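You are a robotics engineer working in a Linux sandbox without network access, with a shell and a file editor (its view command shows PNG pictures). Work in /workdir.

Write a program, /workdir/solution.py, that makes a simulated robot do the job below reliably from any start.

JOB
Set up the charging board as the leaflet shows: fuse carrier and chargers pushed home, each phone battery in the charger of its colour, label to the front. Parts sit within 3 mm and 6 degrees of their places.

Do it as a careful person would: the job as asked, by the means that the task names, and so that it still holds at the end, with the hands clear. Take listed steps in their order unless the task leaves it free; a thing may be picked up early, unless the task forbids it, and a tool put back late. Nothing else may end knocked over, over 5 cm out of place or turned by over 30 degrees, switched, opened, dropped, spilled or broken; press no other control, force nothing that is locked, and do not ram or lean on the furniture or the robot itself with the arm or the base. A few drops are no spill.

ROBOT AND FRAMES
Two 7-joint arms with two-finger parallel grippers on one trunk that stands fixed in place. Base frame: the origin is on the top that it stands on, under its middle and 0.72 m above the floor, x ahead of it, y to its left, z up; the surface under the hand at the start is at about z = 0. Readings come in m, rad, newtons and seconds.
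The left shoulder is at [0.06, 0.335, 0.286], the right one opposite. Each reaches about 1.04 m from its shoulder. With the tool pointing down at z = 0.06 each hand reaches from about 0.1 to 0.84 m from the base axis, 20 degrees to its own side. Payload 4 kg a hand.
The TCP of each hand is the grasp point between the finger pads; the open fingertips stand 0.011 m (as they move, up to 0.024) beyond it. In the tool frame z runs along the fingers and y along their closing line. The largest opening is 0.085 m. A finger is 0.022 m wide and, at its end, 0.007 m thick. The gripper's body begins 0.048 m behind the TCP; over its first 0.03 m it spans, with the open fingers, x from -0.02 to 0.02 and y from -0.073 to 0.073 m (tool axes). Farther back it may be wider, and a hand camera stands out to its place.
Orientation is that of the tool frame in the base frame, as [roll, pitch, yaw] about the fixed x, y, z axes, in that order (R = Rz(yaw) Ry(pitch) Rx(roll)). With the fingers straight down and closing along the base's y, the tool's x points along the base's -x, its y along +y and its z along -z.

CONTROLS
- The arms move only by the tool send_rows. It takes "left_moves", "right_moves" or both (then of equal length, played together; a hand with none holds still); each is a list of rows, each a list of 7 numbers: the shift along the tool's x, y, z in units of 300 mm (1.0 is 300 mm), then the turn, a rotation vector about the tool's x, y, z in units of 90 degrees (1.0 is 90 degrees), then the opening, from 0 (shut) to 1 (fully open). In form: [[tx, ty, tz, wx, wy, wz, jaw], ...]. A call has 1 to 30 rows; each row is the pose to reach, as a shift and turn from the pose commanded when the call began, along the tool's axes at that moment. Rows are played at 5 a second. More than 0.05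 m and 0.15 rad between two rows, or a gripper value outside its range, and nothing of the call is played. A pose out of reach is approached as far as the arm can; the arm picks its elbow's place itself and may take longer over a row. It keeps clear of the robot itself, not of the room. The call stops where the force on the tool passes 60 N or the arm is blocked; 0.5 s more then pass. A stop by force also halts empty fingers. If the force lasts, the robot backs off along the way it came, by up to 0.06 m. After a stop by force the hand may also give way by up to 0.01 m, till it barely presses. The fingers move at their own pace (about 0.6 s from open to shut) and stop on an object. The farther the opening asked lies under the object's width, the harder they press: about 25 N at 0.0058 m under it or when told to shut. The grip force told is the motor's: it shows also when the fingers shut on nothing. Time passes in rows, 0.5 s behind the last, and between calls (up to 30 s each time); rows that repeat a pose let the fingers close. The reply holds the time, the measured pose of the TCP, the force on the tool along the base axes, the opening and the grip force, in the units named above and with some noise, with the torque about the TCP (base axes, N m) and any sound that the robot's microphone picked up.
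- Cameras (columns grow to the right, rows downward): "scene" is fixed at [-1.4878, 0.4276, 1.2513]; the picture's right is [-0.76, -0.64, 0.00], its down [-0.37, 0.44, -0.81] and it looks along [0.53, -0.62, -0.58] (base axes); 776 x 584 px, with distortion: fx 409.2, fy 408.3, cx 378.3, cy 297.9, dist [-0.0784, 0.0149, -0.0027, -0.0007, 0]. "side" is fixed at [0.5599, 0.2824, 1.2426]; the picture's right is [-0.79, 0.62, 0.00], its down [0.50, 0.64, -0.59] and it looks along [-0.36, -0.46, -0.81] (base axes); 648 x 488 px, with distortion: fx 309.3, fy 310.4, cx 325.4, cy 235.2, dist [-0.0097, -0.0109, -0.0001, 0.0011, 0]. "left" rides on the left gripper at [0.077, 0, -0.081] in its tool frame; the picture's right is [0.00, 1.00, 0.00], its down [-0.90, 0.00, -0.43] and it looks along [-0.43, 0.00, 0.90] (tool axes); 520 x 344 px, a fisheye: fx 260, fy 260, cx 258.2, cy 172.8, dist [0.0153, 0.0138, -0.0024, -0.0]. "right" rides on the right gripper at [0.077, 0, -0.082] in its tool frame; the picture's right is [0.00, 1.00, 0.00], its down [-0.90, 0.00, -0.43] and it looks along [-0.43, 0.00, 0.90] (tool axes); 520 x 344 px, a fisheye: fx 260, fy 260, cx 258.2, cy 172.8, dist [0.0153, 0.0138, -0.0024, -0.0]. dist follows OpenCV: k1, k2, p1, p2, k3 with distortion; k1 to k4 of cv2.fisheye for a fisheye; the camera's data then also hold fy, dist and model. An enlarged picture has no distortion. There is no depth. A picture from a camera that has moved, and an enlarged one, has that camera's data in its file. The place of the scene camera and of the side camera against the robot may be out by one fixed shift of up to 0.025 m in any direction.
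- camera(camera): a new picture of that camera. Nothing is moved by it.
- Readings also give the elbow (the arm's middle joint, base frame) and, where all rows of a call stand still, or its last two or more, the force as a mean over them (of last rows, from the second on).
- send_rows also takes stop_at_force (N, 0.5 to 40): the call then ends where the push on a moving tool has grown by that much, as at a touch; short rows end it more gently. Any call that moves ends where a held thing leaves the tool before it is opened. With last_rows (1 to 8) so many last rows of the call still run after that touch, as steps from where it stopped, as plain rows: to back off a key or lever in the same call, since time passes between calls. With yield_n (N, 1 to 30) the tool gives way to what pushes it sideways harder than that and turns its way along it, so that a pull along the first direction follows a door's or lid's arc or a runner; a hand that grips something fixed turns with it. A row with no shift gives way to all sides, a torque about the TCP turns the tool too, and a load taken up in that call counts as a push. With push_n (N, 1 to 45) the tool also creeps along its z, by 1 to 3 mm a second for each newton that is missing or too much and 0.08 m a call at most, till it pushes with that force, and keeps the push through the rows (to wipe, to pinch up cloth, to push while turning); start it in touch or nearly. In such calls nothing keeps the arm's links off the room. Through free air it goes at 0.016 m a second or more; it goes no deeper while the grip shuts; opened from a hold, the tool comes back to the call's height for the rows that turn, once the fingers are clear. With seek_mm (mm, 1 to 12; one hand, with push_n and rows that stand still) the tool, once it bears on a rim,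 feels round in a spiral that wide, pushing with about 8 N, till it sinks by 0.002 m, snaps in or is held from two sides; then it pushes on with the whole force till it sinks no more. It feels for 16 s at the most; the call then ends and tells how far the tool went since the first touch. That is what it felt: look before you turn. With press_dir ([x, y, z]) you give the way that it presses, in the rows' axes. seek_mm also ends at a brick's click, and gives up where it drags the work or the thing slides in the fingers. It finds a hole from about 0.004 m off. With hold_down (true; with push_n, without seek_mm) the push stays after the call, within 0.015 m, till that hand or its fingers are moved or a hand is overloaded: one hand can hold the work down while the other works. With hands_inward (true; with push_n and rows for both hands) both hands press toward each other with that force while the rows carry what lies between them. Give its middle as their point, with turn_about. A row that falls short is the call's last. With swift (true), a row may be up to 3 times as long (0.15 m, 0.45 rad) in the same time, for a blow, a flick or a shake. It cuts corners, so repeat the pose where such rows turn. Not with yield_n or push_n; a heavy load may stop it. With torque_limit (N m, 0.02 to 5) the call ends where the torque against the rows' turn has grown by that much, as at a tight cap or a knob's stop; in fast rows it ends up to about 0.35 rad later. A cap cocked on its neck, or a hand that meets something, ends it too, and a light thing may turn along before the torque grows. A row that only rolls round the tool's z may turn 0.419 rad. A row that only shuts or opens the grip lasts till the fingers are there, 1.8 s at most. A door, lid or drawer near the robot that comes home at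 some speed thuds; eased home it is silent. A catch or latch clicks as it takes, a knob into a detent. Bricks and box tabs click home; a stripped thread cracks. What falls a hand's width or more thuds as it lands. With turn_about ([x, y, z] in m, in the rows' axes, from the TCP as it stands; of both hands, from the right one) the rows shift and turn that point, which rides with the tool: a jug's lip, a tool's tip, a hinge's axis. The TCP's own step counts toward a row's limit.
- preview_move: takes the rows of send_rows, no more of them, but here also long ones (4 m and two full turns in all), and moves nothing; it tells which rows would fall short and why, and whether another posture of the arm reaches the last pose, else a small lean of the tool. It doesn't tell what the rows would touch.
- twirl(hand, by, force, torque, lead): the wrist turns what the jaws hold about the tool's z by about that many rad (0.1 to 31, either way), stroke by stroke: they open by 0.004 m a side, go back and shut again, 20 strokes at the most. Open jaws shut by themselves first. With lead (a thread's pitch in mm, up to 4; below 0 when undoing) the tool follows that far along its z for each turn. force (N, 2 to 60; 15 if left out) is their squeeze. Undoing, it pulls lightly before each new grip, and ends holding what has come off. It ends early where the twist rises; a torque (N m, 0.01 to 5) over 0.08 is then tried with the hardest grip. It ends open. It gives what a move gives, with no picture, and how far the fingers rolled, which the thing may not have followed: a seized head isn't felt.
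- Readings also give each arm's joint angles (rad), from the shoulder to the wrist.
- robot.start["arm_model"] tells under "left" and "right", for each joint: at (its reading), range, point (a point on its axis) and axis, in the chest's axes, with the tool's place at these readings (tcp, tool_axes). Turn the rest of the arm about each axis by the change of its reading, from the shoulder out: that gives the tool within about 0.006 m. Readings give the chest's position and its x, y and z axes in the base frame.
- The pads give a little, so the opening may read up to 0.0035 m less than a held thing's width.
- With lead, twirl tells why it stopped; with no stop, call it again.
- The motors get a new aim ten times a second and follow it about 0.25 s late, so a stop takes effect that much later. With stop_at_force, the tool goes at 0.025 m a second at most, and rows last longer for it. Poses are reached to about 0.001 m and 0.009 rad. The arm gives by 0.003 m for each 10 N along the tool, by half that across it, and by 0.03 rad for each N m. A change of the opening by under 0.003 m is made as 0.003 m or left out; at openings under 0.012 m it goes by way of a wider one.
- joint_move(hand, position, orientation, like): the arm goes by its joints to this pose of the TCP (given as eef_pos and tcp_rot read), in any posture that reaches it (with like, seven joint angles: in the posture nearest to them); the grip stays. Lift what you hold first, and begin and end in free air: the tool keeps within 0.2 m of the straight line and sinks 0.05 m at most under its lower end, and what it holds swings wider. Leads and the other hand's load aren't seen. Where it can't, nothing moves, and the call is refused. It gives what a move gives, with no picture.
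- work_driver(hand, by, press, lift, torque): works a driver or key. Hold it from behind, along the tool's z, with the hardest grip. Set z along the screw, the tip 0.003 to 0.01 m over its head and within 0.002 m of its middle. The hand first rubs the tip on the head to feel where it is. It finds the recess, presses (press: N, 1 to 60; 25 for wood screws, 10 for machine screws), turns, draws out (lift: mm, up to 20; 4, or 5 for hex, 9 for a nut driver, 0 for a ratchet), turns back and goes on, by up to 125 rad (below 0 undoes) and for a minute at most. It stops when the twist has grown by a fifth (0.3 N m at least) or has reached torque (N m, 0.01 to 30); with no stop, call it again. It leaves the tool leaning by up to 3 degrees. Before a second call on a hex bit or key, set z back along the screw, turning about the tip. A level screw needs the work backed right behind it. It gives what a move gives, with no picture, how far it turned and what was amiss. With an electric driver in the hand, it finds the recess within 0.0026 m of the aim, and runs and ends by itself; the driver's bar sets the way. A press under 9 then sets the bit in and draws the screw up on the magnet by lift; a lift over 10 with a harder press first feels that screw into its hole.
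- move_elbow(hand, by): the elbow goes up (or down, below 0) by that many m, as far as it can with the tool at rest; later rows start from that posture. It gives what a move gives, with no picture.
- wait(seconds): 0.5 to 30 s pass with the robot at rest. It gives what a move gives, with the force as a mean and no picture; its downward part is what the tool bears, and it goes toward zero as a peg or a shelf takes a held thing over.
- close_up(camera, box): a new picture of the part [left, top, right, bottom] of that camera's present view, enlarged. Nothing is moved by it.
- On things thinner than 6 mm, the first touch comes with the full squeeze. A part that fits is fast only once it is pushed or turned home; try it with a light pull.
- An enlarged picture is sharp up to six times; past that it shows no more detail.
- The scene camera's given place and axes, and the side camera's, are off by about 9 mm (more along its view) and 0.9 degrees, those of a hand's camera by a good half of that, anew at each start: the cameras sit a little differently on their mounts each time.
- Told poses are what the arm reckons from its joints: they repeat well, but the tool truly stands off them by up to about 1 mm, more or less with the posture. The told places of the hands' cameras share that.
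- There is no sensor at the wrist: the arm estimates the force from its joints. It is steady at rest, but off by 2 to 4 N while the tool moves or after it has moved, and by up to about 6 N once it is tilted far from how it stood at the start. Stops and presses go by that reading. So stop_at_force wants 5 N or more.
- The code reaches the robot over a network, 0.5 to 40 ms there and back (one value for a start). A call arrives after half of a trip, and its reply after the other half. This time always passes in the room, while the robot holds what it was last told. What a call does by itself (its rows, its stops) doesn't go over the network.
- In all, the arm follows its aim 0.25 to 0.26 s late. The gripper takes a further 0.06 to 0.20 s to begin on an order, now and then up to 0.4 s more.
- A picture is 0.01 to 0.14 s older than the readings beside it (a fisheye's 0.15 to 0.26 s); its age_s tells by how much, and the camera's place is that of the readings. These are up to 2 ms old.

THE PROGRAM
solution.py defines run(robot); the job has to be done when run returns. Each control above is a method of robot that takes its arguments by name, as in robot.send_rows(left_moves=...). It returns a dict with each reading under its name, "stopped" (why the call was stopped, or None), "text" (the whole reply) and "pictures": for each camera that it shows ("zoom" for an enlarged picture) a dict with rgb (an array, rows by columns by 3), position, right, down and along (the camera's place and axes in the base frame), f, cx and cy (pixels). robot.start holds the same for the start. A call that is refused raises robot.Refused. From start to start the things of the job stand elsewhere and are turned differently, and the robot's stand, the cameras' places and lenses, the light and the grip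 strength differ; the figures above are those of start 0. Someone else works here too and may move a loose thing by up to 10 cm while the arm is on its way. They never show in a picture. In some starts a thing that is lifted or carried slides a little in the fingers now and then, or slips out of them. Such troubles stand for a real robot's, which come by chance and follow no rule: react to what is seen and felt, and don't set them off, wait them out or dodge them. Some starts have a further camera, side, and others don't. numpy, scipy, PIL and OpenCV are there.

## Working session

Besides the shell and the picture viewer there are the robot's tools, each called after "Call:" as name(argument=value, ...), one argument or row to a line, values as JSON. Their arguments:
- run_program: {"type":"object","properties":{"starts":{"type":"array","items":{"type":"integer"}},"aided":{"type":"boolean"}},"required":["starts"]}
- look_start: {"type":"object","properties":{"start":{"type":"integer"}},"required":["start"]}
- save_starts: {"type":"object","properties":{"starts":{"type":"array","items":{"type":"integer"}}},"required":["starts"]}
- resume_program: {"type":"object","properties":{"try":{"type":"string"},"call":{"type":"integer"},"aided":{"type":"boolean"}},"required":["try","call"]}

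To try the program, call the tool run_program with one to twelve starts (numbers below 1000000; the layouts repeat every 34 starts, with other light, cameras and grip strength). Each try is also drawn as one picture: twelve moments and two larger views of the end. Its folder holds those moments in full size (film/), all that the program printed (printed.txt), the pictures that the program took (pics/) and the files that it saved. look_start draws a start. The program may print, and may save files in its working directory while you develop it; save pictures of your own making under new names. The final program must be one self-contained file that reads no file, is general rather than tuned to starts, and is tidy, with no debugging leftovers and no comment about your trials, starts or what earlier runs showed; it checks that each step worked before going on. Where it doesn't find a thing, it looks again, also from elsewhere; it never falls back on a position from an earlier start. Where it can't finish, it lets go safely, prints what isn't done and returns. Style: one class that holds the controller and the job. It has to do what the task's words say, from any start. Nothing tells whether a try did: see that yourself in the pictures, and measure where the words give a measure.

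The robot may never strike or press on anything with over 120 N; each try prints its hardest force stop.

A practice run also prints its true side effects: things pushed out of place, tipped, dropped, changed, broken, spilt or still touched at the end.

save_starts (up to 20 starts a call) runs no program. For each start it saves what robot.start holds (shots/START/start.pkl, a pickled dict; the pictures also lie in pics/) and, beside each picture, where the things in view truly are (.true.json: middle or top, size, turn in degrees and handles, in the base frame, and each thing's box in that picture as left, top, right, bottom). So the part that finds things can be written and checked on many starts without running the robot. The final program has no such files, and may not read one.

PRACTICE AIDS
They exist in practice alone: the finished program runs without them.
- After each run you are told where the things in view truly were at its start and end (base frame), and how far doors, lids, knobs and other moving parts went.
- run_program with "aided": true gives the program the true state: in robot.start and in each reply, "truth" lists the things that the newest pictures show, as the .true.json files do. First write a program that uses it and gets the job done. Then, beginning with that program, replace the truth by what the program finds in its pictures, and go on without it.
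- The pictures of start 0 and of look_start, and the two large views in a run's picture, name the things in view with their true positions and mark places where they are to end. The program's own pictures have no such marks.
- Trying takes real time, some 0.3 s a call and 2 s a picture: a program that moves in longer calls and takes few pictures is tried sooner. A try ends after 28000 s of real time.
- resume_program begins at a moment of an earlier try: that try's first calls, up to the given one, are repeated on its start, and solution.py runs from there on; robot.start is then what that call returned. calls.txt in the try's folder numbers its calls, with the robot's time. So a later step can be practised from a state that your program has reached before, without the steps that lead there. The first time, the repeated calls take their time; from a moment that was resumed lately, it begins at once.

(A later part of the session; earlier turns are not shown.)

Call:
run_program(
  starts=[137,241,346,449,557,661,767,873,979,1086,2010,3012],
)

```text
start 137: the program ran to its end; ended at 774 s after 681 calls; force stops 0; side effects: none; picture: runs/031_start137/film.png
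truly, at the start (base frame, m): red phone battery middle [0.322, -0.351, 0.039], turned -90.0 degrees; yellow phone battery middle [0.322, -0.195, 0.039], turned -90.0 degrees; green phone battery middle [0.322, -0.403, 0.039], turned -90.0 degrees; blue phone battery middle [0.322, -0.247, 0.039], turned -90.0 degrees; orange phone battery middle [0.322, -0.299, 0.039], turned -90.0 degrees; fuse carrier middle [0.462, -0.358, 0.02], turned -22.0 degrees; red charger middle [0.322, 0.195, 0.044], turned -90.0 degrees; yellow charger middle [0.322, 0.055, 0.044], turned -90.0 degrees; green charger middle [0.322, 0.335, 0.044], turned -90.0 degrees; blue charger middle [0.322, 0.125, 0.044], turned -90.0 degrees; orange charger middle [0.322, 0.265, 0.044], turned -90.0 degrees; charging strip middle [0.458, -0.03, 0.037], turned -90.0 degrees; charging leaflet middle [0.674, -0.041, 0.133], turned -90.0 degrees; grey work mat middle [0.38, -0.03, 0.019], turned -90.0 degrees
truly, at the end (base frame, m): red phone battery middle [0.468, 0.121, 0.111], turned -90.0 degrees; yellow phone battery middle [0.468, 0.056, 0.111], turned -90.0 degrees; green phone battery middle [0.468, -0.01, 0.111], turned -90.0 degrees; blue phone battery middle [0.468, -0.076, 0.111], turned -90.0 degrees; orange phone battery middle [0.468, -0.142, 0.111], turned -90.0 degrees; fuse carrier middle [0.46, -0.197, 0.061], turned -90.0 degrees; red charger middle [0.46, 0.121, 0.069], turned -90.0 degrees; yellow charger middle [0.46, 0.055, 0.069], turned -90.0 degrees; green charger middle [0.46, -0.011, 0.069], turned -90.0 degrees; blue charger middle [0.46, -0.077, 0.069], turned -90.0 degrees; orange charger middle [0.46, -0.143, 0.069], turned -90.0 degrees; blue cloth middle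 [0.273, 0.469, 0.021], its own corners [[0.346, 0.557, 0.001], [0.238, 0.537, 0.001], [0.216, 0.378, 0.001], [0.391, 0.474, 0.015]], 22% lying open; paste jar middle [0.63, 0.34, 0.036], turned -90.0 degrees; glue tube middle [0.63, 0.25, 0.042], turned -90.0 degrees; service tray middle [0.62, 0.56, 0.015], turned -90.0 degrees; contact spray can middle [0.735, 0.363, 0.062], turned -90.0 degrees
The charging board is set up.

start 241: the program ran to its end; ended at 782 s after 687 calls; force stops 0; side effects: none; picture: runs/031_start241/film.png
truly, at the start (base frame, m): red phone battery middle [0.322, -0.351, 0.039], turned -90.0 degrees; yellow phone battery middle [0.322, -0.195, 0.039], turned -90.0 degrees; green phone battery middle [0.322, -0.403, 0.039], turned -90.0 degrees; blue phone battery middle [0.322, -0.247, 0.039], turned -90.0 degrees; orange phone battery middle [0.322, -0.299, 0.039], turned -90.0 degrees; fuse carrier middle [0.467, -0.358, 0.02], turned -22.0 degrees; red charger middle [0.322, 0.195, 0.044], turned -90.0 degrees; yellow charger middle [0.322, 0.055, 0.044], turned -90.0 degrees; green charger middle [0.322, 0.335, 0.044], turned -90.0 degrees; blue charger middle [0.322, 0.125, 0.044], turned -90.0 degrees; orange charger middle [0.322, 0.265, 0.044], turned -90.0 degrees; charging strip middle [0.458, -0.03, 0.037], turned -90.0 degrees; glue tube middle [0.63, 0.25, 0.042], turned -90.0 degrees; grey work mat middle [0.38, -0.03, 0.019], turned -90.0 degrees; charging leaflet middle [0.672, -0.036, 0.133], turned -89.0 degrees; paste jar middle [0.63, 0.34, 0.036], turned -90.0 degrees
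truly, at the end (base frame, m): red phone battery middle [0.468, 0.121, 0.111], turned -90.0 degrees; yellow phone battery middle [0.468, 0.056, 0.111], turned -90.0 degrees; green phone battery middle [0.468, -0.011, 0.111], turned -90.0 degrees; blue phone battery middle [0.468, -0.077, 0.111], turned -90.0 degrees; orange phone battery middle [0.468, -0.142, 0.111], turned -90.0 degrees; fuse carrier middle [0.46, -0.197, 0.061], turned -90.0 degrees; red charger middle [0.46, 0.121, 0.069], turned -90.0 degrees; yellow charger middle [0.46, 0.055, 0.069], turned -90.0 degrees; green charger middle [0.46, -0.011, 0.069], turned -90.0 degrees; blue charger middle [0.46, -0.077, 0.069], turned -90.0 degrees; orange charger middle [0.46, -0.143, 0.069], turned -90.0 degrees; blue cloth middle [0.273, 0.469, 0.021], its own corners [[0.346, 0.557, 0.001], [0.238, 0.537, 0.001], [0.216, 0.378, 0.001], [0.391, 0.474, 0.015]], 22% lying open; paste jar middle [0.63, 0.34, 0.036], turned -90.0 degrees; glue tube middle [0.63, 0.25, 0.042], turned -90.0 degrees; service tray middle [0.62, 0.56, 0.015], turned -90.0 degrees; contact spray can middle [0.735, 0.363, 0.062], turned -90.0 degrees
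The charging board is set up.

start 346: the program ran to its end; ended at 738 s after 677 calls; force stops 0; side effects: none; picture: runs/031_start346/film.png
truly, at the start (base frame, m): red phone battery middle [0.322, -0.351, 0.039], turned -90.0 degrees; yellow phone battery middle [0.322, -0.195, 0.039], turned -90.0 degrees; green phone battery middle [0.322, -0.403, 0.039], turned -90.0 degrees; blue phone battery middle [0.322, -0.247, 0.039], turned -90.0 degrees; orange phone battery middle [0.322, -0.299, 0.039], turned -90.0 degrees; fuse carrier middle [0.419, -0.347, 0.02], turned 131.0 degrees; red charger middle [0.322, 0.195, 0.044], turned -90.0 degrees; yellow charger middle [0.312, 0.047, 0.043], turned 22.0 degrees; green charger middle [0.322, 0.335, 0.044], turned -90.0 degrees; blue charger middle [0.322, 0.125, 0.044], turned -90.0 degrees; orange charger middle [0.322, 0.265, 0.044], turned -90.0 degrees; charging strip middle [0.458, -0.03, 0.037], turned -90.0 degrees; grey work mat middle [0.38, -0.03, 0.019], turned -90.0 degrees; glue tube middle [0.63, 0.25, 0.042], turned -90.0 degrees; charging leaflet middle [0.678, -0.081, 0.133], turned -90.0 degrees; paste jar middle [0.63, 0.34, 0.036], turned -90.0 degrees
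truly, at the end (base frame, m): red phone battery middle [0.468, 0.121, 0.111], turned -90.0 degrees; yellow phone battery middle [0.468, 0.056, 0.111], turned -90.0 degrees; green phone battery middle [0.469, -0.01, 0.111], turned -90.0 degrees; blue phone battery middle [0.468, -0.076, 0.111], turned -89.0 degrees; orange phone battery middle [0.468, -0.142, 0.111], turned -90.0 degrees; fuse carrier middle [0.46, -0.197, 0.061], turned -90.0 degrees; red charger middle [0.46, 0.121, 0.069], turned -90.0 degrees; yellow charger middle [0.46, 0.055, 0.069], turned -90.0 degrees; green charger middle [0.46, -0.011, 0.069], turned -90.0 degrees; blue charger middle [0.46, -0.077, 0.069], turned -90.0 degrees; orange charger middle [0.46, -0.143, 0.069], turned -90.0 degrees; blue cloth middle [0.273, 0.469, 0.021], its own corners [[0.346, 0.557, 0.001], [0.238, 0.537, 0.001], [0.216, 0.378, 0.001], [0.391, 0.474, 0.015]], 22% lying open; paste jar middle [0.63, 0.34, 0.036], turned -90.0 degrees; glue tube middle [0.63, 0.25, 0.042], turned -90.0 degrees; service tray middle [0.62, 0.56, 0.015], turned -90.0 degrees; contact spray can middle [0.735, 0.363, 0.062], turned -90.0 degrees
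The charging board is set up.

start 449: the program ran to its end; ended at 691 s after 632 calls; force stops 0; side effects: none; picture: runs/031_start449/film.png
truly, at the start (base frame, m): red phone battery middle [0.322, -0.351, 0.039], turned -90.0 degrees; yellow phone battery middle [0.322, -0.195, 0.039], turned -90.0 degrees; green phone battery middle [0.322, -0.403, 0.039], turned -90.0 degrees; blue phone battery middle [0.322, -0.247, 0.039], turned -90.0 degrees; orange phone battery middle [0.322, -0.299, 0.039], turned -90.0 degrees; fuse carrier middle [0.44, -0.36, 0.03], turned -90.0 degrees; red charger middle [0.322, 0.195, 0.044], turned -90.0 degrees; yellow charger middle [0.335, 0.044, 0.043], turned 142.0 degrees; green charger middle [0.322, 0.335, 0.044], turned -90.0 degrees; blue charger middle [0.322, 0.125, 0.044], turned -90.0 degrees; orange charger middle [0.322, 0.265, 0.044], turned -90.0 degrees; charging strip middle [0.458, -0.03, 0.037], turned -90.0 degrees; grey work mat middle [0.38, -0.03, 0.019], turned -90.0 degrees; charging leaflet middle [0.675, -0.03, 0.133], turned -90.0 degrees; glue tube middle [0.63, 0.25, 0.042], turned -90.0 degrees
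truly, at the end (base frame, m): red phone battery middle [0.467, 0.12, 0.111], turned -89.0 degrees; yellow phone battery middle [0.467, 0.056, 0.111], turned -90.0 degrees; green phone battery middle [0.467, -0.01, 0.111], turned -90.0 degrees; blue phone battery middle [0.467, -0.076, 0.111], turned -90.0 degrees; orange phone battery middle [0.468, -0.142, 0.111], turned -89.0 degrees; fuse carrier middle [0.46, -0.196, 0.061], turned -90.0 degrees; red charger middle [0.459, 0.121, 0.069], turned -90.0 degrees; yellow charger middle [0.459, 0.055, 0.069], turned -90.0 degrees; green charger middle [0.459, -0.01, 0.069], turned -90.0 degrees; blue charger middle [0.459, -0.077, 0.069], turned -90.0 degrees; orange charger middle [0.46, -0.142, 0.069], turned -90.0 degrees; blue cloth middle [0.273, 0.469, 0.021], its own corners [[0.346, 0.557, 0.001], [0.238, 0.537, 0.001], [0.216, 0.378, 0.001], [0.391, 0.474, 0.015]], 22% lying open; paste jar middle [0.63, 0.34, 0.036], turned -90.0 degrees; glue tube middle [0.63, 0.25, 0.042], turned -90.0 degrees; service tray middle [0.62, 0.56, 0.015], turned -90.0 degrees; contact spray can middle [0.735, 0.363, 0.062], turned -90.0 degrees
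The charging board is set up.

start 557: the program ran to its end; ended at 743 s after 678 calls; force stops 0; side effects: none; picture: runs/031_start557/film.png
truly, at the start (base frame, m): red phone battery middle [0.322, -0.351, 0.039], turned -90.0 degrees; yellow phone battery middle [0.322, -0.195, 0.039], turned -90.0 degrees; green phone battery middle [0.322, -0.403, 0.039], turned -90.0 degrees; blue phone battery middle [0.322, -0.247, 0.039], turned -90.0 degrees; orange phone battery middle [0.322, -0.299, 0.039], turned -90.0 degrees; fuse carrier middle [0.461, -0.369, 0.02], turned 162.0 degrees; red charger middle [0.322, 0.195, 0.044], turned -90.0 degrees; yellow charger middle [0.322, 0.04, 0.044], turned 137.0 degrees; green charger middle [0.322, 0.335, 0.044], turned -90.0 degrees; blue charger middle [0.322, 0.125, 0.044], turned -90.0 degrees; orange charger middle [0.322, 0.265, 0.044], turned -90.0 degrees; charging strip middle [0.458, -0.03, 0.037], turned -90.0 degrees; charging leaflet middle [0.675, -0.03, 0.133], turned -90.0 degrees; grey work mat middle [0.38, -0.03, 0.019], turned -90.0 degrees; glue tube middle [0.63, 0.25, 0.042], turned -90.0 degrees; paste jar middle [0.63, 0.34, 0.036], turned -90.0 degrees
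truly, at the end (base frame, m): red phone battery middle [0.469, 0.121, 0.111], turned -90.0 degrees; yellow phone battery middle [0.468, 0.056, 0.111], turned -90.0 degrees; green phone battery middle [0.468, -0.01, 0.111], turned -90.0 degrees; blue phone battery middle [0.468, -0.076, 0.111], turned -90.0 degrees; orange phone battery middle [0.468, -0.142, 0.111], turned -90.0 degrees; fuse carrier middle [0.46, -0.196, 0.061], turned -90.0 degrees; red charger middle [0.46, 0.122, 0.069], turned -90.0 degrees; yellow charger middle [0.46, 0.056, 0.069], turned -90.0 degrees; green charger middle [0.46, -0.01, 0.069], turned -90.0 degrees; blue charger middle [0.46, -0.076, 0.069], turned -90.0 degrees; orange charger middle [0.46, -0.142, 0.069], turned -90.0 degrees; blue cloth middle [0.273, 0.469, 0.021], its own corners [[0.346, 0.557, 0.001], [0.238, 0.537, 0.001], [0.216, 0.378, 0.001], [0.391, 0.474, 0.015]], 22% lying open; paste jar middle [0.63, 0.34, 0.036], turned -90.0 degrees; glue tube middle [0.63, 0.25, 0.042], turned -90.0 degrees; service tray middle [0.62, 0.56, 0.015], turned -90.0 degrees; contact spray can middle [0.735, 0.363, 0.062], turned -90.0 degrees
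The charging board is set up.

start 661: the program ran to its end; ended at 818 s after 712 calls; force stops 0; side effects: none; picture: runs/031_start661/film.png
truly, at the start (base frame, m): red phone battery middle [0.322, -0.351, 0.039], turned -90.0 degrees; yellow phone battery middle [0.322, -0.195, 0.039], turned -90.0 degrees; green phone battery middle [0.322, -0.403, 0.039], turned -90.0 degrees; blue phone battery middle [0.322, -0.247, 0.039], turned -90.0 degrees; orange phone battery middle [0.322, -0.299, 0.039], turned -90.0 degrees; fuse carrier middle [0.427, -0.374, 0.02], turned -129.0 degrees; red charger middle [0.322, 0.195, 0.044], turned -90.0 degrees; yellow charger middle [0.31, 0.033, 0.044], turned 145.0 degrees; green charger middle [0.322, 0.335, 0.044], turned -90.0 degrees; blue charger middle [0.322, 0.125, 0.044], turned -90.0 degrees; orange charger middle [0.322, 0.265, 0.044], turned -90.0 degrees; charging strip middle [0.458, -0.03, 0.037], turned -90.0 degrees; grey work mat middle [0.38, -0.03, 0.019], turned -90.0 degrees; charging leaflet middle [0.675, -0.03, 0.133], turned -90.0 degrees; glue tube middle [0.63, 0.25, 0.042], turned -90.0 degrees; paste jar middle [0.63, 0.34, 0.036], turned -90.0 degrees
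truly, at the end (base frame, m): red phone battery middle [0.468, 0.121, 0.111], turned -90.0 degrees; yellow phone battery middle [0.468, 0.056, 0.111], turned -90.0 degrees; green phone battery middle [0.468, -0.01, 0.111], turned -90.0 degrees; blue phone battery middle [0.468, -0.076, 0.111], turned -90.0 degrees; orange phone battery middle [0.468, -0.142, 0.111], turned -90.0 degrees; fuse carrier middle [0.46, -0.196, 0.061], turned -90.0 degrees; red charger middle [0.46, 0.122, 0.069], turned -90.0 degrees; yellow charger middle [0.46, 0.056, 0.069], turned -90.0 degrees; green charger middle [0.46, -0.01, 0.069], turned -90.0 degrees; blue charger middle [0.46, -0.076, 0.069], turned -90.0 degrees; orange charger middle [0.46, -0.142, 0.069], turned -90.0 degrees; blue cloth middle [0.273, 0.469, 0.021], its own corners [[0.346, 0.557, 0.001], [0.238, 0.537, 0.001], [0.216, 0.378, 0.001], [0.391, 0.474, 0.015]], 22% lying open; paste jar middle [0.63, 0.34, 0.036], turned -90.0 degrees; glue tube middle [0.63, 0.25, 0.042], turned -90.0 degrees; service tray middle [0.62, 0.56, 0.015], turned -90.0 degrees; contact spray can middle [0.735, 0.363, 0.062], turned -90.0 degrees
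fuse carrier: it is no longer where it was; looking again
The charging board is set up.

start 767: the program ran to its end; ended at 692 s after 643 calls; force stops 0; side effects: none; picture: runs/031_start767/film.png
truly, at the start (base frame, m): red phone battery middle [0.322, -0.351, 0.039], turned -90.0 degrees; yellow phone battery middle [0.322, -0.195, 0.039], turned -90.0 degrees; green phone battery middle [0.322, -0.403, 0.039], turned -90.0 degrees; blue phone battery middle [0.322, -0.247, 0.039], turned -90.0 degrees; orange phone battery middle [0.322, -0.299, 0.039], turned -90.0 degrees; fuse carrier middle [0.44, -0.36, 0.03], turned -90.0 degrees; red charger middle [0.322, 0.195, 0.044], turned -90.0 degrees; yellow charger middle [0.308, 0.031, 0.043], turned -53.0 degrees; green charger middle [0.322, 0.335, 0.044], turned -90.0 degrees; blue charger middle [0.322, 0.125, 0.044], turned -90.0 degrees; orange charger middle [0.322, 0.265, 0.044], turned -90.0 degrees; charging strip middle [0.458, -0.03, 0.037], turned -90.0 degrees; glue tube middle [0.63, 0.25, 0.042], turned -90.0 degrees; grey work mat middle [0.38, -0.03, 0.019], turned -90.0 degrees; charging leaflet middle [0.675, -0.057, 0.133], turned -91.0 degrees; paste jar middle [0.63, 0.34, 0.036], turned -90.0 degrees
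truly, at the end (base frame, m): red phone battery middle [0.468, 0.121, 0.111], turned -90.0 degrees; yellow phone battery middle [0.468, 0.056, 0.111], turned -90.0 degrees; green phone battery middle [0.468, -0.01, 0.111], turned -91.0 degrees; blue phone battery middle [0.468, -0.076, 0.111], turned -90.0 degrees; orange phone battery middle [0.468, -0.142, 0.111], turned -90.0 degrees; fuse carrier middle [0.46, -0.197, 0.061], turned -90.0 degrees; red charger middle [0.46, 0.121, 0.069], turned -90.0 degrees; yellow charger middle [0.46, 0.055, 0.069], turned -90.0 degrees; green charger middle [0.46, -0.011, 0.069], turned -90.0 degrees; blue charger middle [0.46, -0.077, 0.069], turned -90.0 degrees; orange charger middle [0.46, -0.143, 0.069], turned -90.0 degrees; blue cloth middle [0.273, 0.469, 0.021], its own corners [[0.346, 0.557, 0.001], [0.238, 0.537, 0.001], [0.216, 0.378, 0.001], [0.391, 0.474, 0.015]], 22% lying open; paste jar middle [0.63, 0.34, 0.036], turned -90.0 degrees; glue tube middle [0.63, 0.25, 0.042], turned -90.0 degrees; service tray middle [0.62, 0.56, 0.015], turned -90.0 degrees; contact spray can middle [0.735, 0.363, 0.062], turned -90.0 degrees
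The charging board is set up.

start 873: the program ran to its end; ended at 664 s after 627 calls; force stops 0; side effects: none; picture: runs/031_start873/film.png
truly, at the start (base frame, m): red phone battery middle [0.322, -0.351, 0.039], turned -90.0 degrees; yellow phone battery middle [0.322, -0.195, 0.039], turned -90.0 degrees; green phone battery middle [0.322, -0.403, 0.039], turned -90.0 degrees; blue phone battery middle [0.322, -0.247, 0.039], turned -90.0 degrees; orange phone battery middle [0.322, -0.299, 0.039], turned -90.0 degrees; fuse carrier middle [0.44, -0.36, 0.03], turned -90.0 degrees; red charger middle [0.322, 0.195, 0.044], turned -90.0 degrees; yellow charger middle [0.322, 0.055, 0.044], turned -90.0 degrees; green charger middle [0.322, 0.335, 0.044], turned -90.0 degrees; blue charger middle [0.322, 0.125, 0.044], turned -90.0 degrees; orange charger middle [0.322, 0.265, 0.044], turned -90.0 degrees; charging strip middle [0.458, -0.03, 0.037], turned -90.0 degrees; glue tube middle [0.63, 0.25, 0.042], turned -90.0 degrees; charging leaflet middle [0.675, -0.03, 0.133], turned -90.0 degrees; grey work mat middle [0.38, -0.03, 0.019], turned -90.0 degrees; paste jar middle [0.63, 0.34, 0.036], turned -90.0 degrees
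truly, at the end (base frame, m): red phone battery middle [0.468, 0.121, 0.111], turned -90.0 degrees; yellow phone battery middle [0.468, 0.055, 0.111], turned -90.0 degrees; green phone battery middle [0.468, -0.01, 0.111], turned -90.0 degrees; blue phone battery middle [0.468, -0.076, 0.111], turned -90.0 degrees; orange phone battery middle [0.468, -0.142, 0.111], turned -90.0 degrees; fuse carrier middle [0.46, -0.197, 0.061], turned -90.0 degrees; red charger middle [0.46, 0.121, 0.069], turned -90.0 degrees; yellow charger middle [0.46, 0.055, 0.069], turned -90.0 degrees; green charger middle [0.46, -0.011, 0.069], turned -90.0 degrees; blue charger middle [0.46, -0.077, 0.069], turned -90.0 degrees; orange charger middle [0.46, -0.143, 0.069], turned -90.0 degrees; blue cloth middle [0.273, 0.469, 0.021], its own corners [[0.346, 0.557, 0.001], [0.238, 0.537, 0.001], [0.216, 0.378, 0.001], [0.391, 0.474, 0.015]], 22% lying open; paste jar middle [0.63, 0.34, 0.036], turned -90.0 degrees; glue tube middle [0.63, 0.25, 0.042], turned -90.0 degrees; service tray middle [0.62, 0.56, 0.015], turned -90.0 degrees; contact spray can middle [0.735, 0.363, 0.062], turned -90.0 degrees
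The charging board is set up.

start 979: the program ran to its end; ended at 767 s after 709 calls; force stops 0; side effects: none; picture: runs/031_start979/film.png
truly, at the start (base frame, m): red phone battery middle [0.322, -0.351, 0.039], turned -90.0 degrees; yellow phone battery middle [0.322, -0.195, 0.039], turned -90.0 degrees; green phone battery middle [0.322, -0.403, 0.039], turned -90.0 degrees; blue phone battery middle [0.322, -0.247, 0.039], turned -90.0 degrees; orange phone battery middle [0.322, -0.299, 0.039], turned -90.0 degrees; fuse carrier middle [0.44, -0.36, 0.03], turned -90.0 degrees; red charger middle [0.322, 0.195, 0.044], turned -90.0 degrees; yellow charger middle [0.322, 0.055, 0.044], turned -90.0 degrees; green charger middle [0.322, 0.335, 0.044], turned -90.0 degrees; blue charger middle [0.322, 0.125, 0.044], turned -90.0 degrees; orange charger middle [0.322, 0.265, 0.044], turned -90.0 degrees; charging strip middle [0.458, -0.03, 0.037], turned -90.0 degrees; charging leaflet middle [0.675, -0.03, 0.133], turned -90.0 degrees; glue tube middle [0.63, 0.25, 0.042], turned -90.0 degrees; grey work mat middle [0.38, -0.03, 0.019], turned -90.0 degrees; paste jar middle [0.63, 0.34, 0.036], turned -90.0 degrees
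truly, at the end (base frame, m): red phone battery middle [0.469, 0.122, 0.111], turned -90.0 degrees; yellow phone battery middle [0.468, 0.056, 0.111], turned -90.0 degrees; green phone battery middle [0.468, -0.011, 0.111], turned -90.0 degrees; blue phone battery middle [0.468, -0.076, 0.111], turned -89.0 degrees; orange phone battery middle [0.468, -0.142, 0.111], turned -89.0 degrees; fuse carrier middle [0.46, -0.196, 0.061], turned -90.0 degrees; red charger middle [0.46, 0.122, 0.069], turned -90.0 degrees; yellow charger middle [0.46, 0.056, 0.069], turned -90.0 degrees; green charger middle [0.46, -0.01, 0.069], turned -90.0 degrees; blue charger middle [0.46, -0.076, 0.069], turned -90.0 degrees; orange charger middle [0.46, -0.142, 0.069], turned -90.0 degrees; blue cloth middle [0.273, 0.469, 0.021], its own corners [[0.346, 0.557, 0.001], [0.238, 0.537, 0.001], [0.216, 0.378, 0.001], [0.391, 0.474, 0.015]], 22% lying open; paste jar middle [0.63, 0.34, 0.036], turned -90.0 degrees; glue tube middle [0.63, 0.25, 0.042], turned -90.0 degrees; service tray middle [0.62, 0.56, 0.015], turned -90.0 degrees; contact spray can middle [0.735, 0.363, 0.062], turned -90.0 degrees
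blue charger: it slipped out of the fingers; looking again
The charging board is set up.

start 1086: the program ran to its end; ended at 725 s after 636 calls; force stops 0; side effects: none; picture: runs/031_start1086/film.png
truly, at the start (base frame, m): red phone battery middle [0.322, -0.351, 0.039], turned -90.0 degrees; yellow phone battery middle [0.322, -0.195, 0.039], turned -90.0 degrees; green phone battery middle [0.322, -0.403, 0.039], turned -90.0 degrees; blue phone battery middle [0.322, -0.247, 0.039], turned -90.0 degrees; orange phone battery middle [0.322, -0.299, 0.039], turned -90.0 degrees; fuse carrier middle [0.44, -0.36, 0.03], turned -90.0 degrees; red charger middle [0.322, 0.195, 0.044], turned -90.0 degrees; yellow charger middle [0.322, 0.055, 0.044], turned -90.0 degrees; green charger middle [0.322, 0.335, 0.044], turned -90.0 degrees; blue charger middle [0.322, 0.125, 0.044], turned -90.0 degrees; orange charger middle [0.322, 0.265, 0.044], turned -90.0 degrees; charging strip middle [0.458, -0.03, 0.037], turned -90.0 degrees; grey work mat middle [0.38, -0.03, 0.019], turned -90.0 degrees; charging leaflet middle [0.675, -0.03, 0.133], turned -90.0 degrees; glue tube middle [0.63, 0.25, 0.042], turned -90.0 degrees
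truly, at the end (base frame, m): red phone battery middle [0.468, 0.122, 0.111], turned -90.0 degrees; yellow phone battery middle [0.468, 0.056, 0.111], turned -90.0 degrees; green phone battery middle [0.468, -0.011, 0.111], turned -90.0 degrees; blue phone battery middle [0.468, -0.076, 0.111], turned -90.0 degrees; orange phone battery middle [0.468, -0.142, 0.111], turned -90.0 degrees; fuse carrier middle [0.46, -0.196, 0.061], turned -90.0 degrees; red charger middle [0.46, 0.122, 0.069], turned -90.0 degrees; yellow charger middle [0.46, 0.056, 0.069], turned -90.0 degrees; green charger middle [0.46, -0.01, 0.069], turned -90.0 degrees; blue charger middle [0.46, -0.076, 0.069], turned -90.0 degrees; orange charger middle [0.46, -0.142, 0.069], turned -90.0 degrees; blue cloth middle [0.273, 0.469, 0.021], its own corners [[0.346, 0.557, 0.001], [0.238, 0.537, 0.001], [0.216, 0.378, 0.001], [0.391, 0.474, 0.015]], 22% lying open; paste jar middle [0.63, 0.34, 0.036], turned -90.0 degrees; glue tube middle [0.63, 0.25, 0.042], turned -90.0 degrees; service tray middle [0.62, 0.56, 0.015], turned -90.0 degrees; contact spray can middle [0.735, 0.363, 0.062], turned -90.0 degrees
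The charging board is set up.

start 2010: the program ran to its end; ended at 721 s after 666 calls; force stops 0; side effects: none; picture: runs/031_start2010/film.png
truly, at the start (base frame, m): red phone battery middle [0.322, -0.351, 0.039], turned -90.0 degrees; yellow phone battery middle [0.322, -0.195, 0.039], turned -90.0 degrees; green phone battery middle [0.322, -0.403, 0.039], turned -90.0 degrees; blue phone battery middle [0.322, -0.247, 0.039], turned -90.0 degrees; orange phone battery middle [0.322, -0.299, 0.039], turned -90.0 degrees; fuse carrier middle [0.457, -0.378, 0.02], turned -152.0 degrees; red charger middle [0.322, 0.195, 0.044], turned -90.0 degrees; yellow charger middle [0.322, 0.055, 0.044], turned -90.0 degrees; green charger middle [0.322, 0.335, 0.044], turned -90.0 degrees; blue charger middle [0.322, 0.125, 0.044], turned -90.0 degrees; orange charger middle [0.322, 0.265, 0.044], turned -90.0 degrees; charging strip middle [0.458, -0.03, 0.037], turned -90.0 degrees; charging leaflet middle [0.675, -0.03, 0.133], turned -90.0 degrees; grey work mat middle [0.38, -0.03, 0.019], turned -90.0 degrees
truly, at the end (base frame, m): red phone battery middle [0.469, 0.121, 0.111], turned -90.0 degrees; yellow phone battery middle [0.469, 0.056, 0.111], turned -90.0 degrees; green phone battery middle [0.469, -0.01, 0.111], turned -91.0 degrees; blue phone battery middle [0.468, -0.076, 0.111], turned -90.0 degrees; orange phone battery middle [0.468, -0.142, 0.111], turned -90.0 degrees; fuse carrier middle [0.46, -0.196, 0.061], turned -90.0 degrees; red charger middle [0.46, 0.122, 0.069], turned -90.0 degrees; yellow charger middle [0.46, 0.056, 0.069], turned -90.0 degrees; green charger middle [0.46, -0.01, 0.069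], turned -90.0 degrees; blue charger middle [0.46, -0.076, 0.069], turned -90.0 degrees; orange charger middle [0.46, -0.142, 0.069], turned -90.0 degrees; blue cloth middle [0.273, 0.469, 0.021], its own corners [[0.346, 0.557, 0.001], [0.238, 0.537, 0.001], [0.216, 0.378, 0.001], [0.391, 0.474, 0.015]], 22% lying open; paste jar middle [0.63, 0.34, 0.036], turned -90.0 degrees; glue tube middle [0.63, 0.25, 0.042], turned -90.0 degrees; service tray middle [0.62, 0.56, 0.015], turned -90.0 degrees; contact spray can middle [0.735, 0.363, 0.062], turned -90.0 degrees
The charging board is set up.

start 3012: the program ran to its end; ended at 683 s after 641 calls; force stops 0; side effects: none; picture: runs/031_start3012/film.png
truly, at the start (base frame, m): red phone battery middle [0.322, -0.351, 0.039], turned -90.0 degrees; yellow phone battery middle [0.322, -0.195, 0.039], turned -90.0 degrees; green phone battery middle [0.322, -0.403, 0.039], turned -90.0 degrees; blue phone battery middle [0.322, -0.247, 0.039], turned -90.0 degrees; orange phone battery middle [0.322, -0.299, 0.039], turned -90.0 degrees; fuse carrier middle [0.44, -0.36, 0.03], turned -90.0 degrees; red charger middle [0.322, 0.195, 0.044], turned -90.0 degrees; yellow charger middle [0.322, 0.055, 0.044], turned -90.0 degrees; green charger middle [0.322, 0.335, 0.044], turned -90.0 degrees; blue charger middle [0.322, 0.125, 0.044], turned -90.0 degrees; orange charger middle [0.322, 0.265, 0.044], turned -90.0 degrees; charging strip middle [0.458, -0.03, 0.037], turned -90.0 degrees; grey work mat middle [0.38, -0.03, 0.019], turned -90.0 degrees; charging leaflet middle [0.675, -0.03, 0.133], turned -90.0 degrees; glue tube middle [0.63, 0.25, 0.042], turned -90.0 degrees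; paste jar middle [0.63, 0.34, 0.036], turned -90.0 degrees
truly, at the end (base frame, m): red phone battery middle [0.468, 0.122, 0.111], turned -90.0 degrees; yellow phone battery middle [0.468, 0.056, 0.111], turned -90.0 degrees; green phone battery middle [0.468, -0.01, 0.111], turned -90.0 degrees; blue phone battery middle [0.468, -0.076, 0.111], turned -90.0 degrees; orange phone battery middle [0.468, -0.143, 0.111], turned -90.0 degrees; fuse carrier middle [0.46, -0.196, 0.061], turned -90.0 degrees; red charger middle [0.46, 0.122, 0.069], turned -90.0 degrees; yellow charger middle [0.46, 0.056, 0.069], turned -90.0 degrees; green charger middle [0.46, -0.01, 0.069], turned -90.0 degrees; blue charger middle [0.46, -0.076, 0.069], turned -90.0 degrees; orange charger middle [0.46, -0.142, 0.069], turned -90.0 degrees; blue cloth middle [0.273, 0.469, 0.021], its own corners [[0.346, 0.557, 0.001], [0.238, 0.537, 0.001], [0.216, 0.378, 0.001], [0.391, 0.474, 0.015]], 22% lying open; paste jar middle [0.63, 0.34, 0.036], turned -90.0 degrees; glue tube middle [0.63, 0.25, 0.042], turned -90.0 degrees; service tray middle [0.62, 0.56, 0.015], turned -90.0 degrees; contact spray can middle [0.735, 0.363, 0.062], turned -90.0 degrees
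The charging board is set up.
```

```bash
cd /workdir && cmp solution.py dev/main.py && echo same && wc -l solution.py && python3 -m py_compile solution.py && echo ok && ls runs | tail -15 && grep -n -i -E "truth|open\(|pickle|imwrite|\.save\(|start [0-9]|trial" solution.py | head; for d in runs/031_*; do echo "== $d"; cat $d/printed.txt | tail -8; done
```

```text
same
1286 solution.py
ok
030_start33
030_start56
030_start57
031_start1086
031_start137
031_start2010
031_start241
031_start3012
031_start346
031_start449
031_start557
031_start661
031_start767
031_start873
031_start979
== runs/031_start1086
The charging board is set up.
== runs/031_start137
The charging board is set up.
== runs/031_start2010
The charging board is set up.
== runs/031_start241
The charging board is set up.
== runs/031_start3012
The charging board is set up.
== runs/031_start346
The charging board is set up.
== runs/031_start449
The charging board is set up.
== runs/031_start557
The charging board is set up.
== runs/031_start661
fuse carrier: it is no longer where it was; looking again
The charging board is set up.
== runs/031_start767
The charging board is set up.
== runs/031_start873
The charging board is set up.
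== runs/031_start979
blue charger: it slipped out of the fingers; looking again
The charging board is set up.
```

View /workdir/runs/031_start979/film.png

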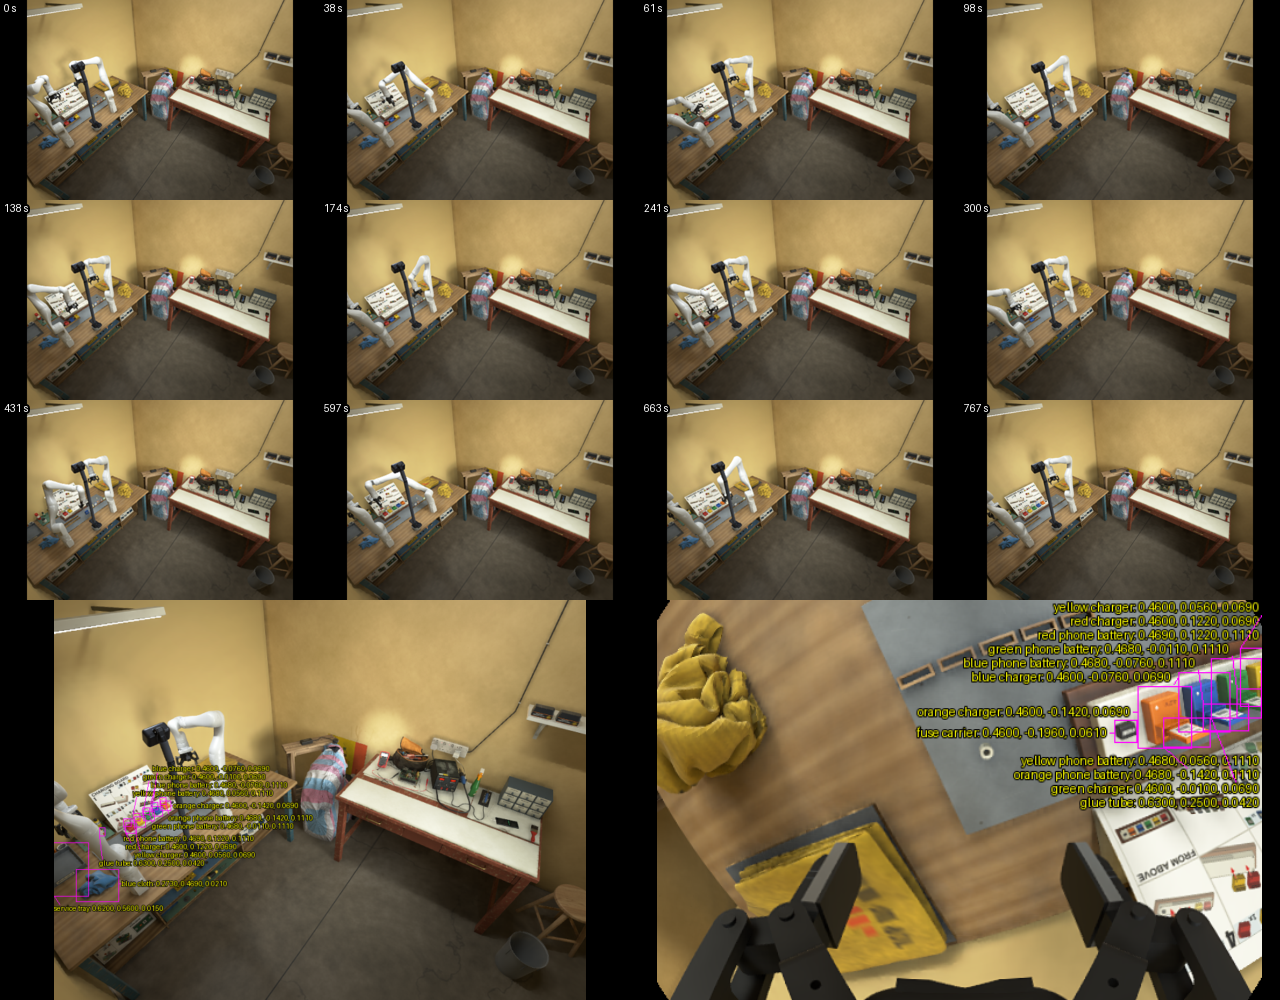

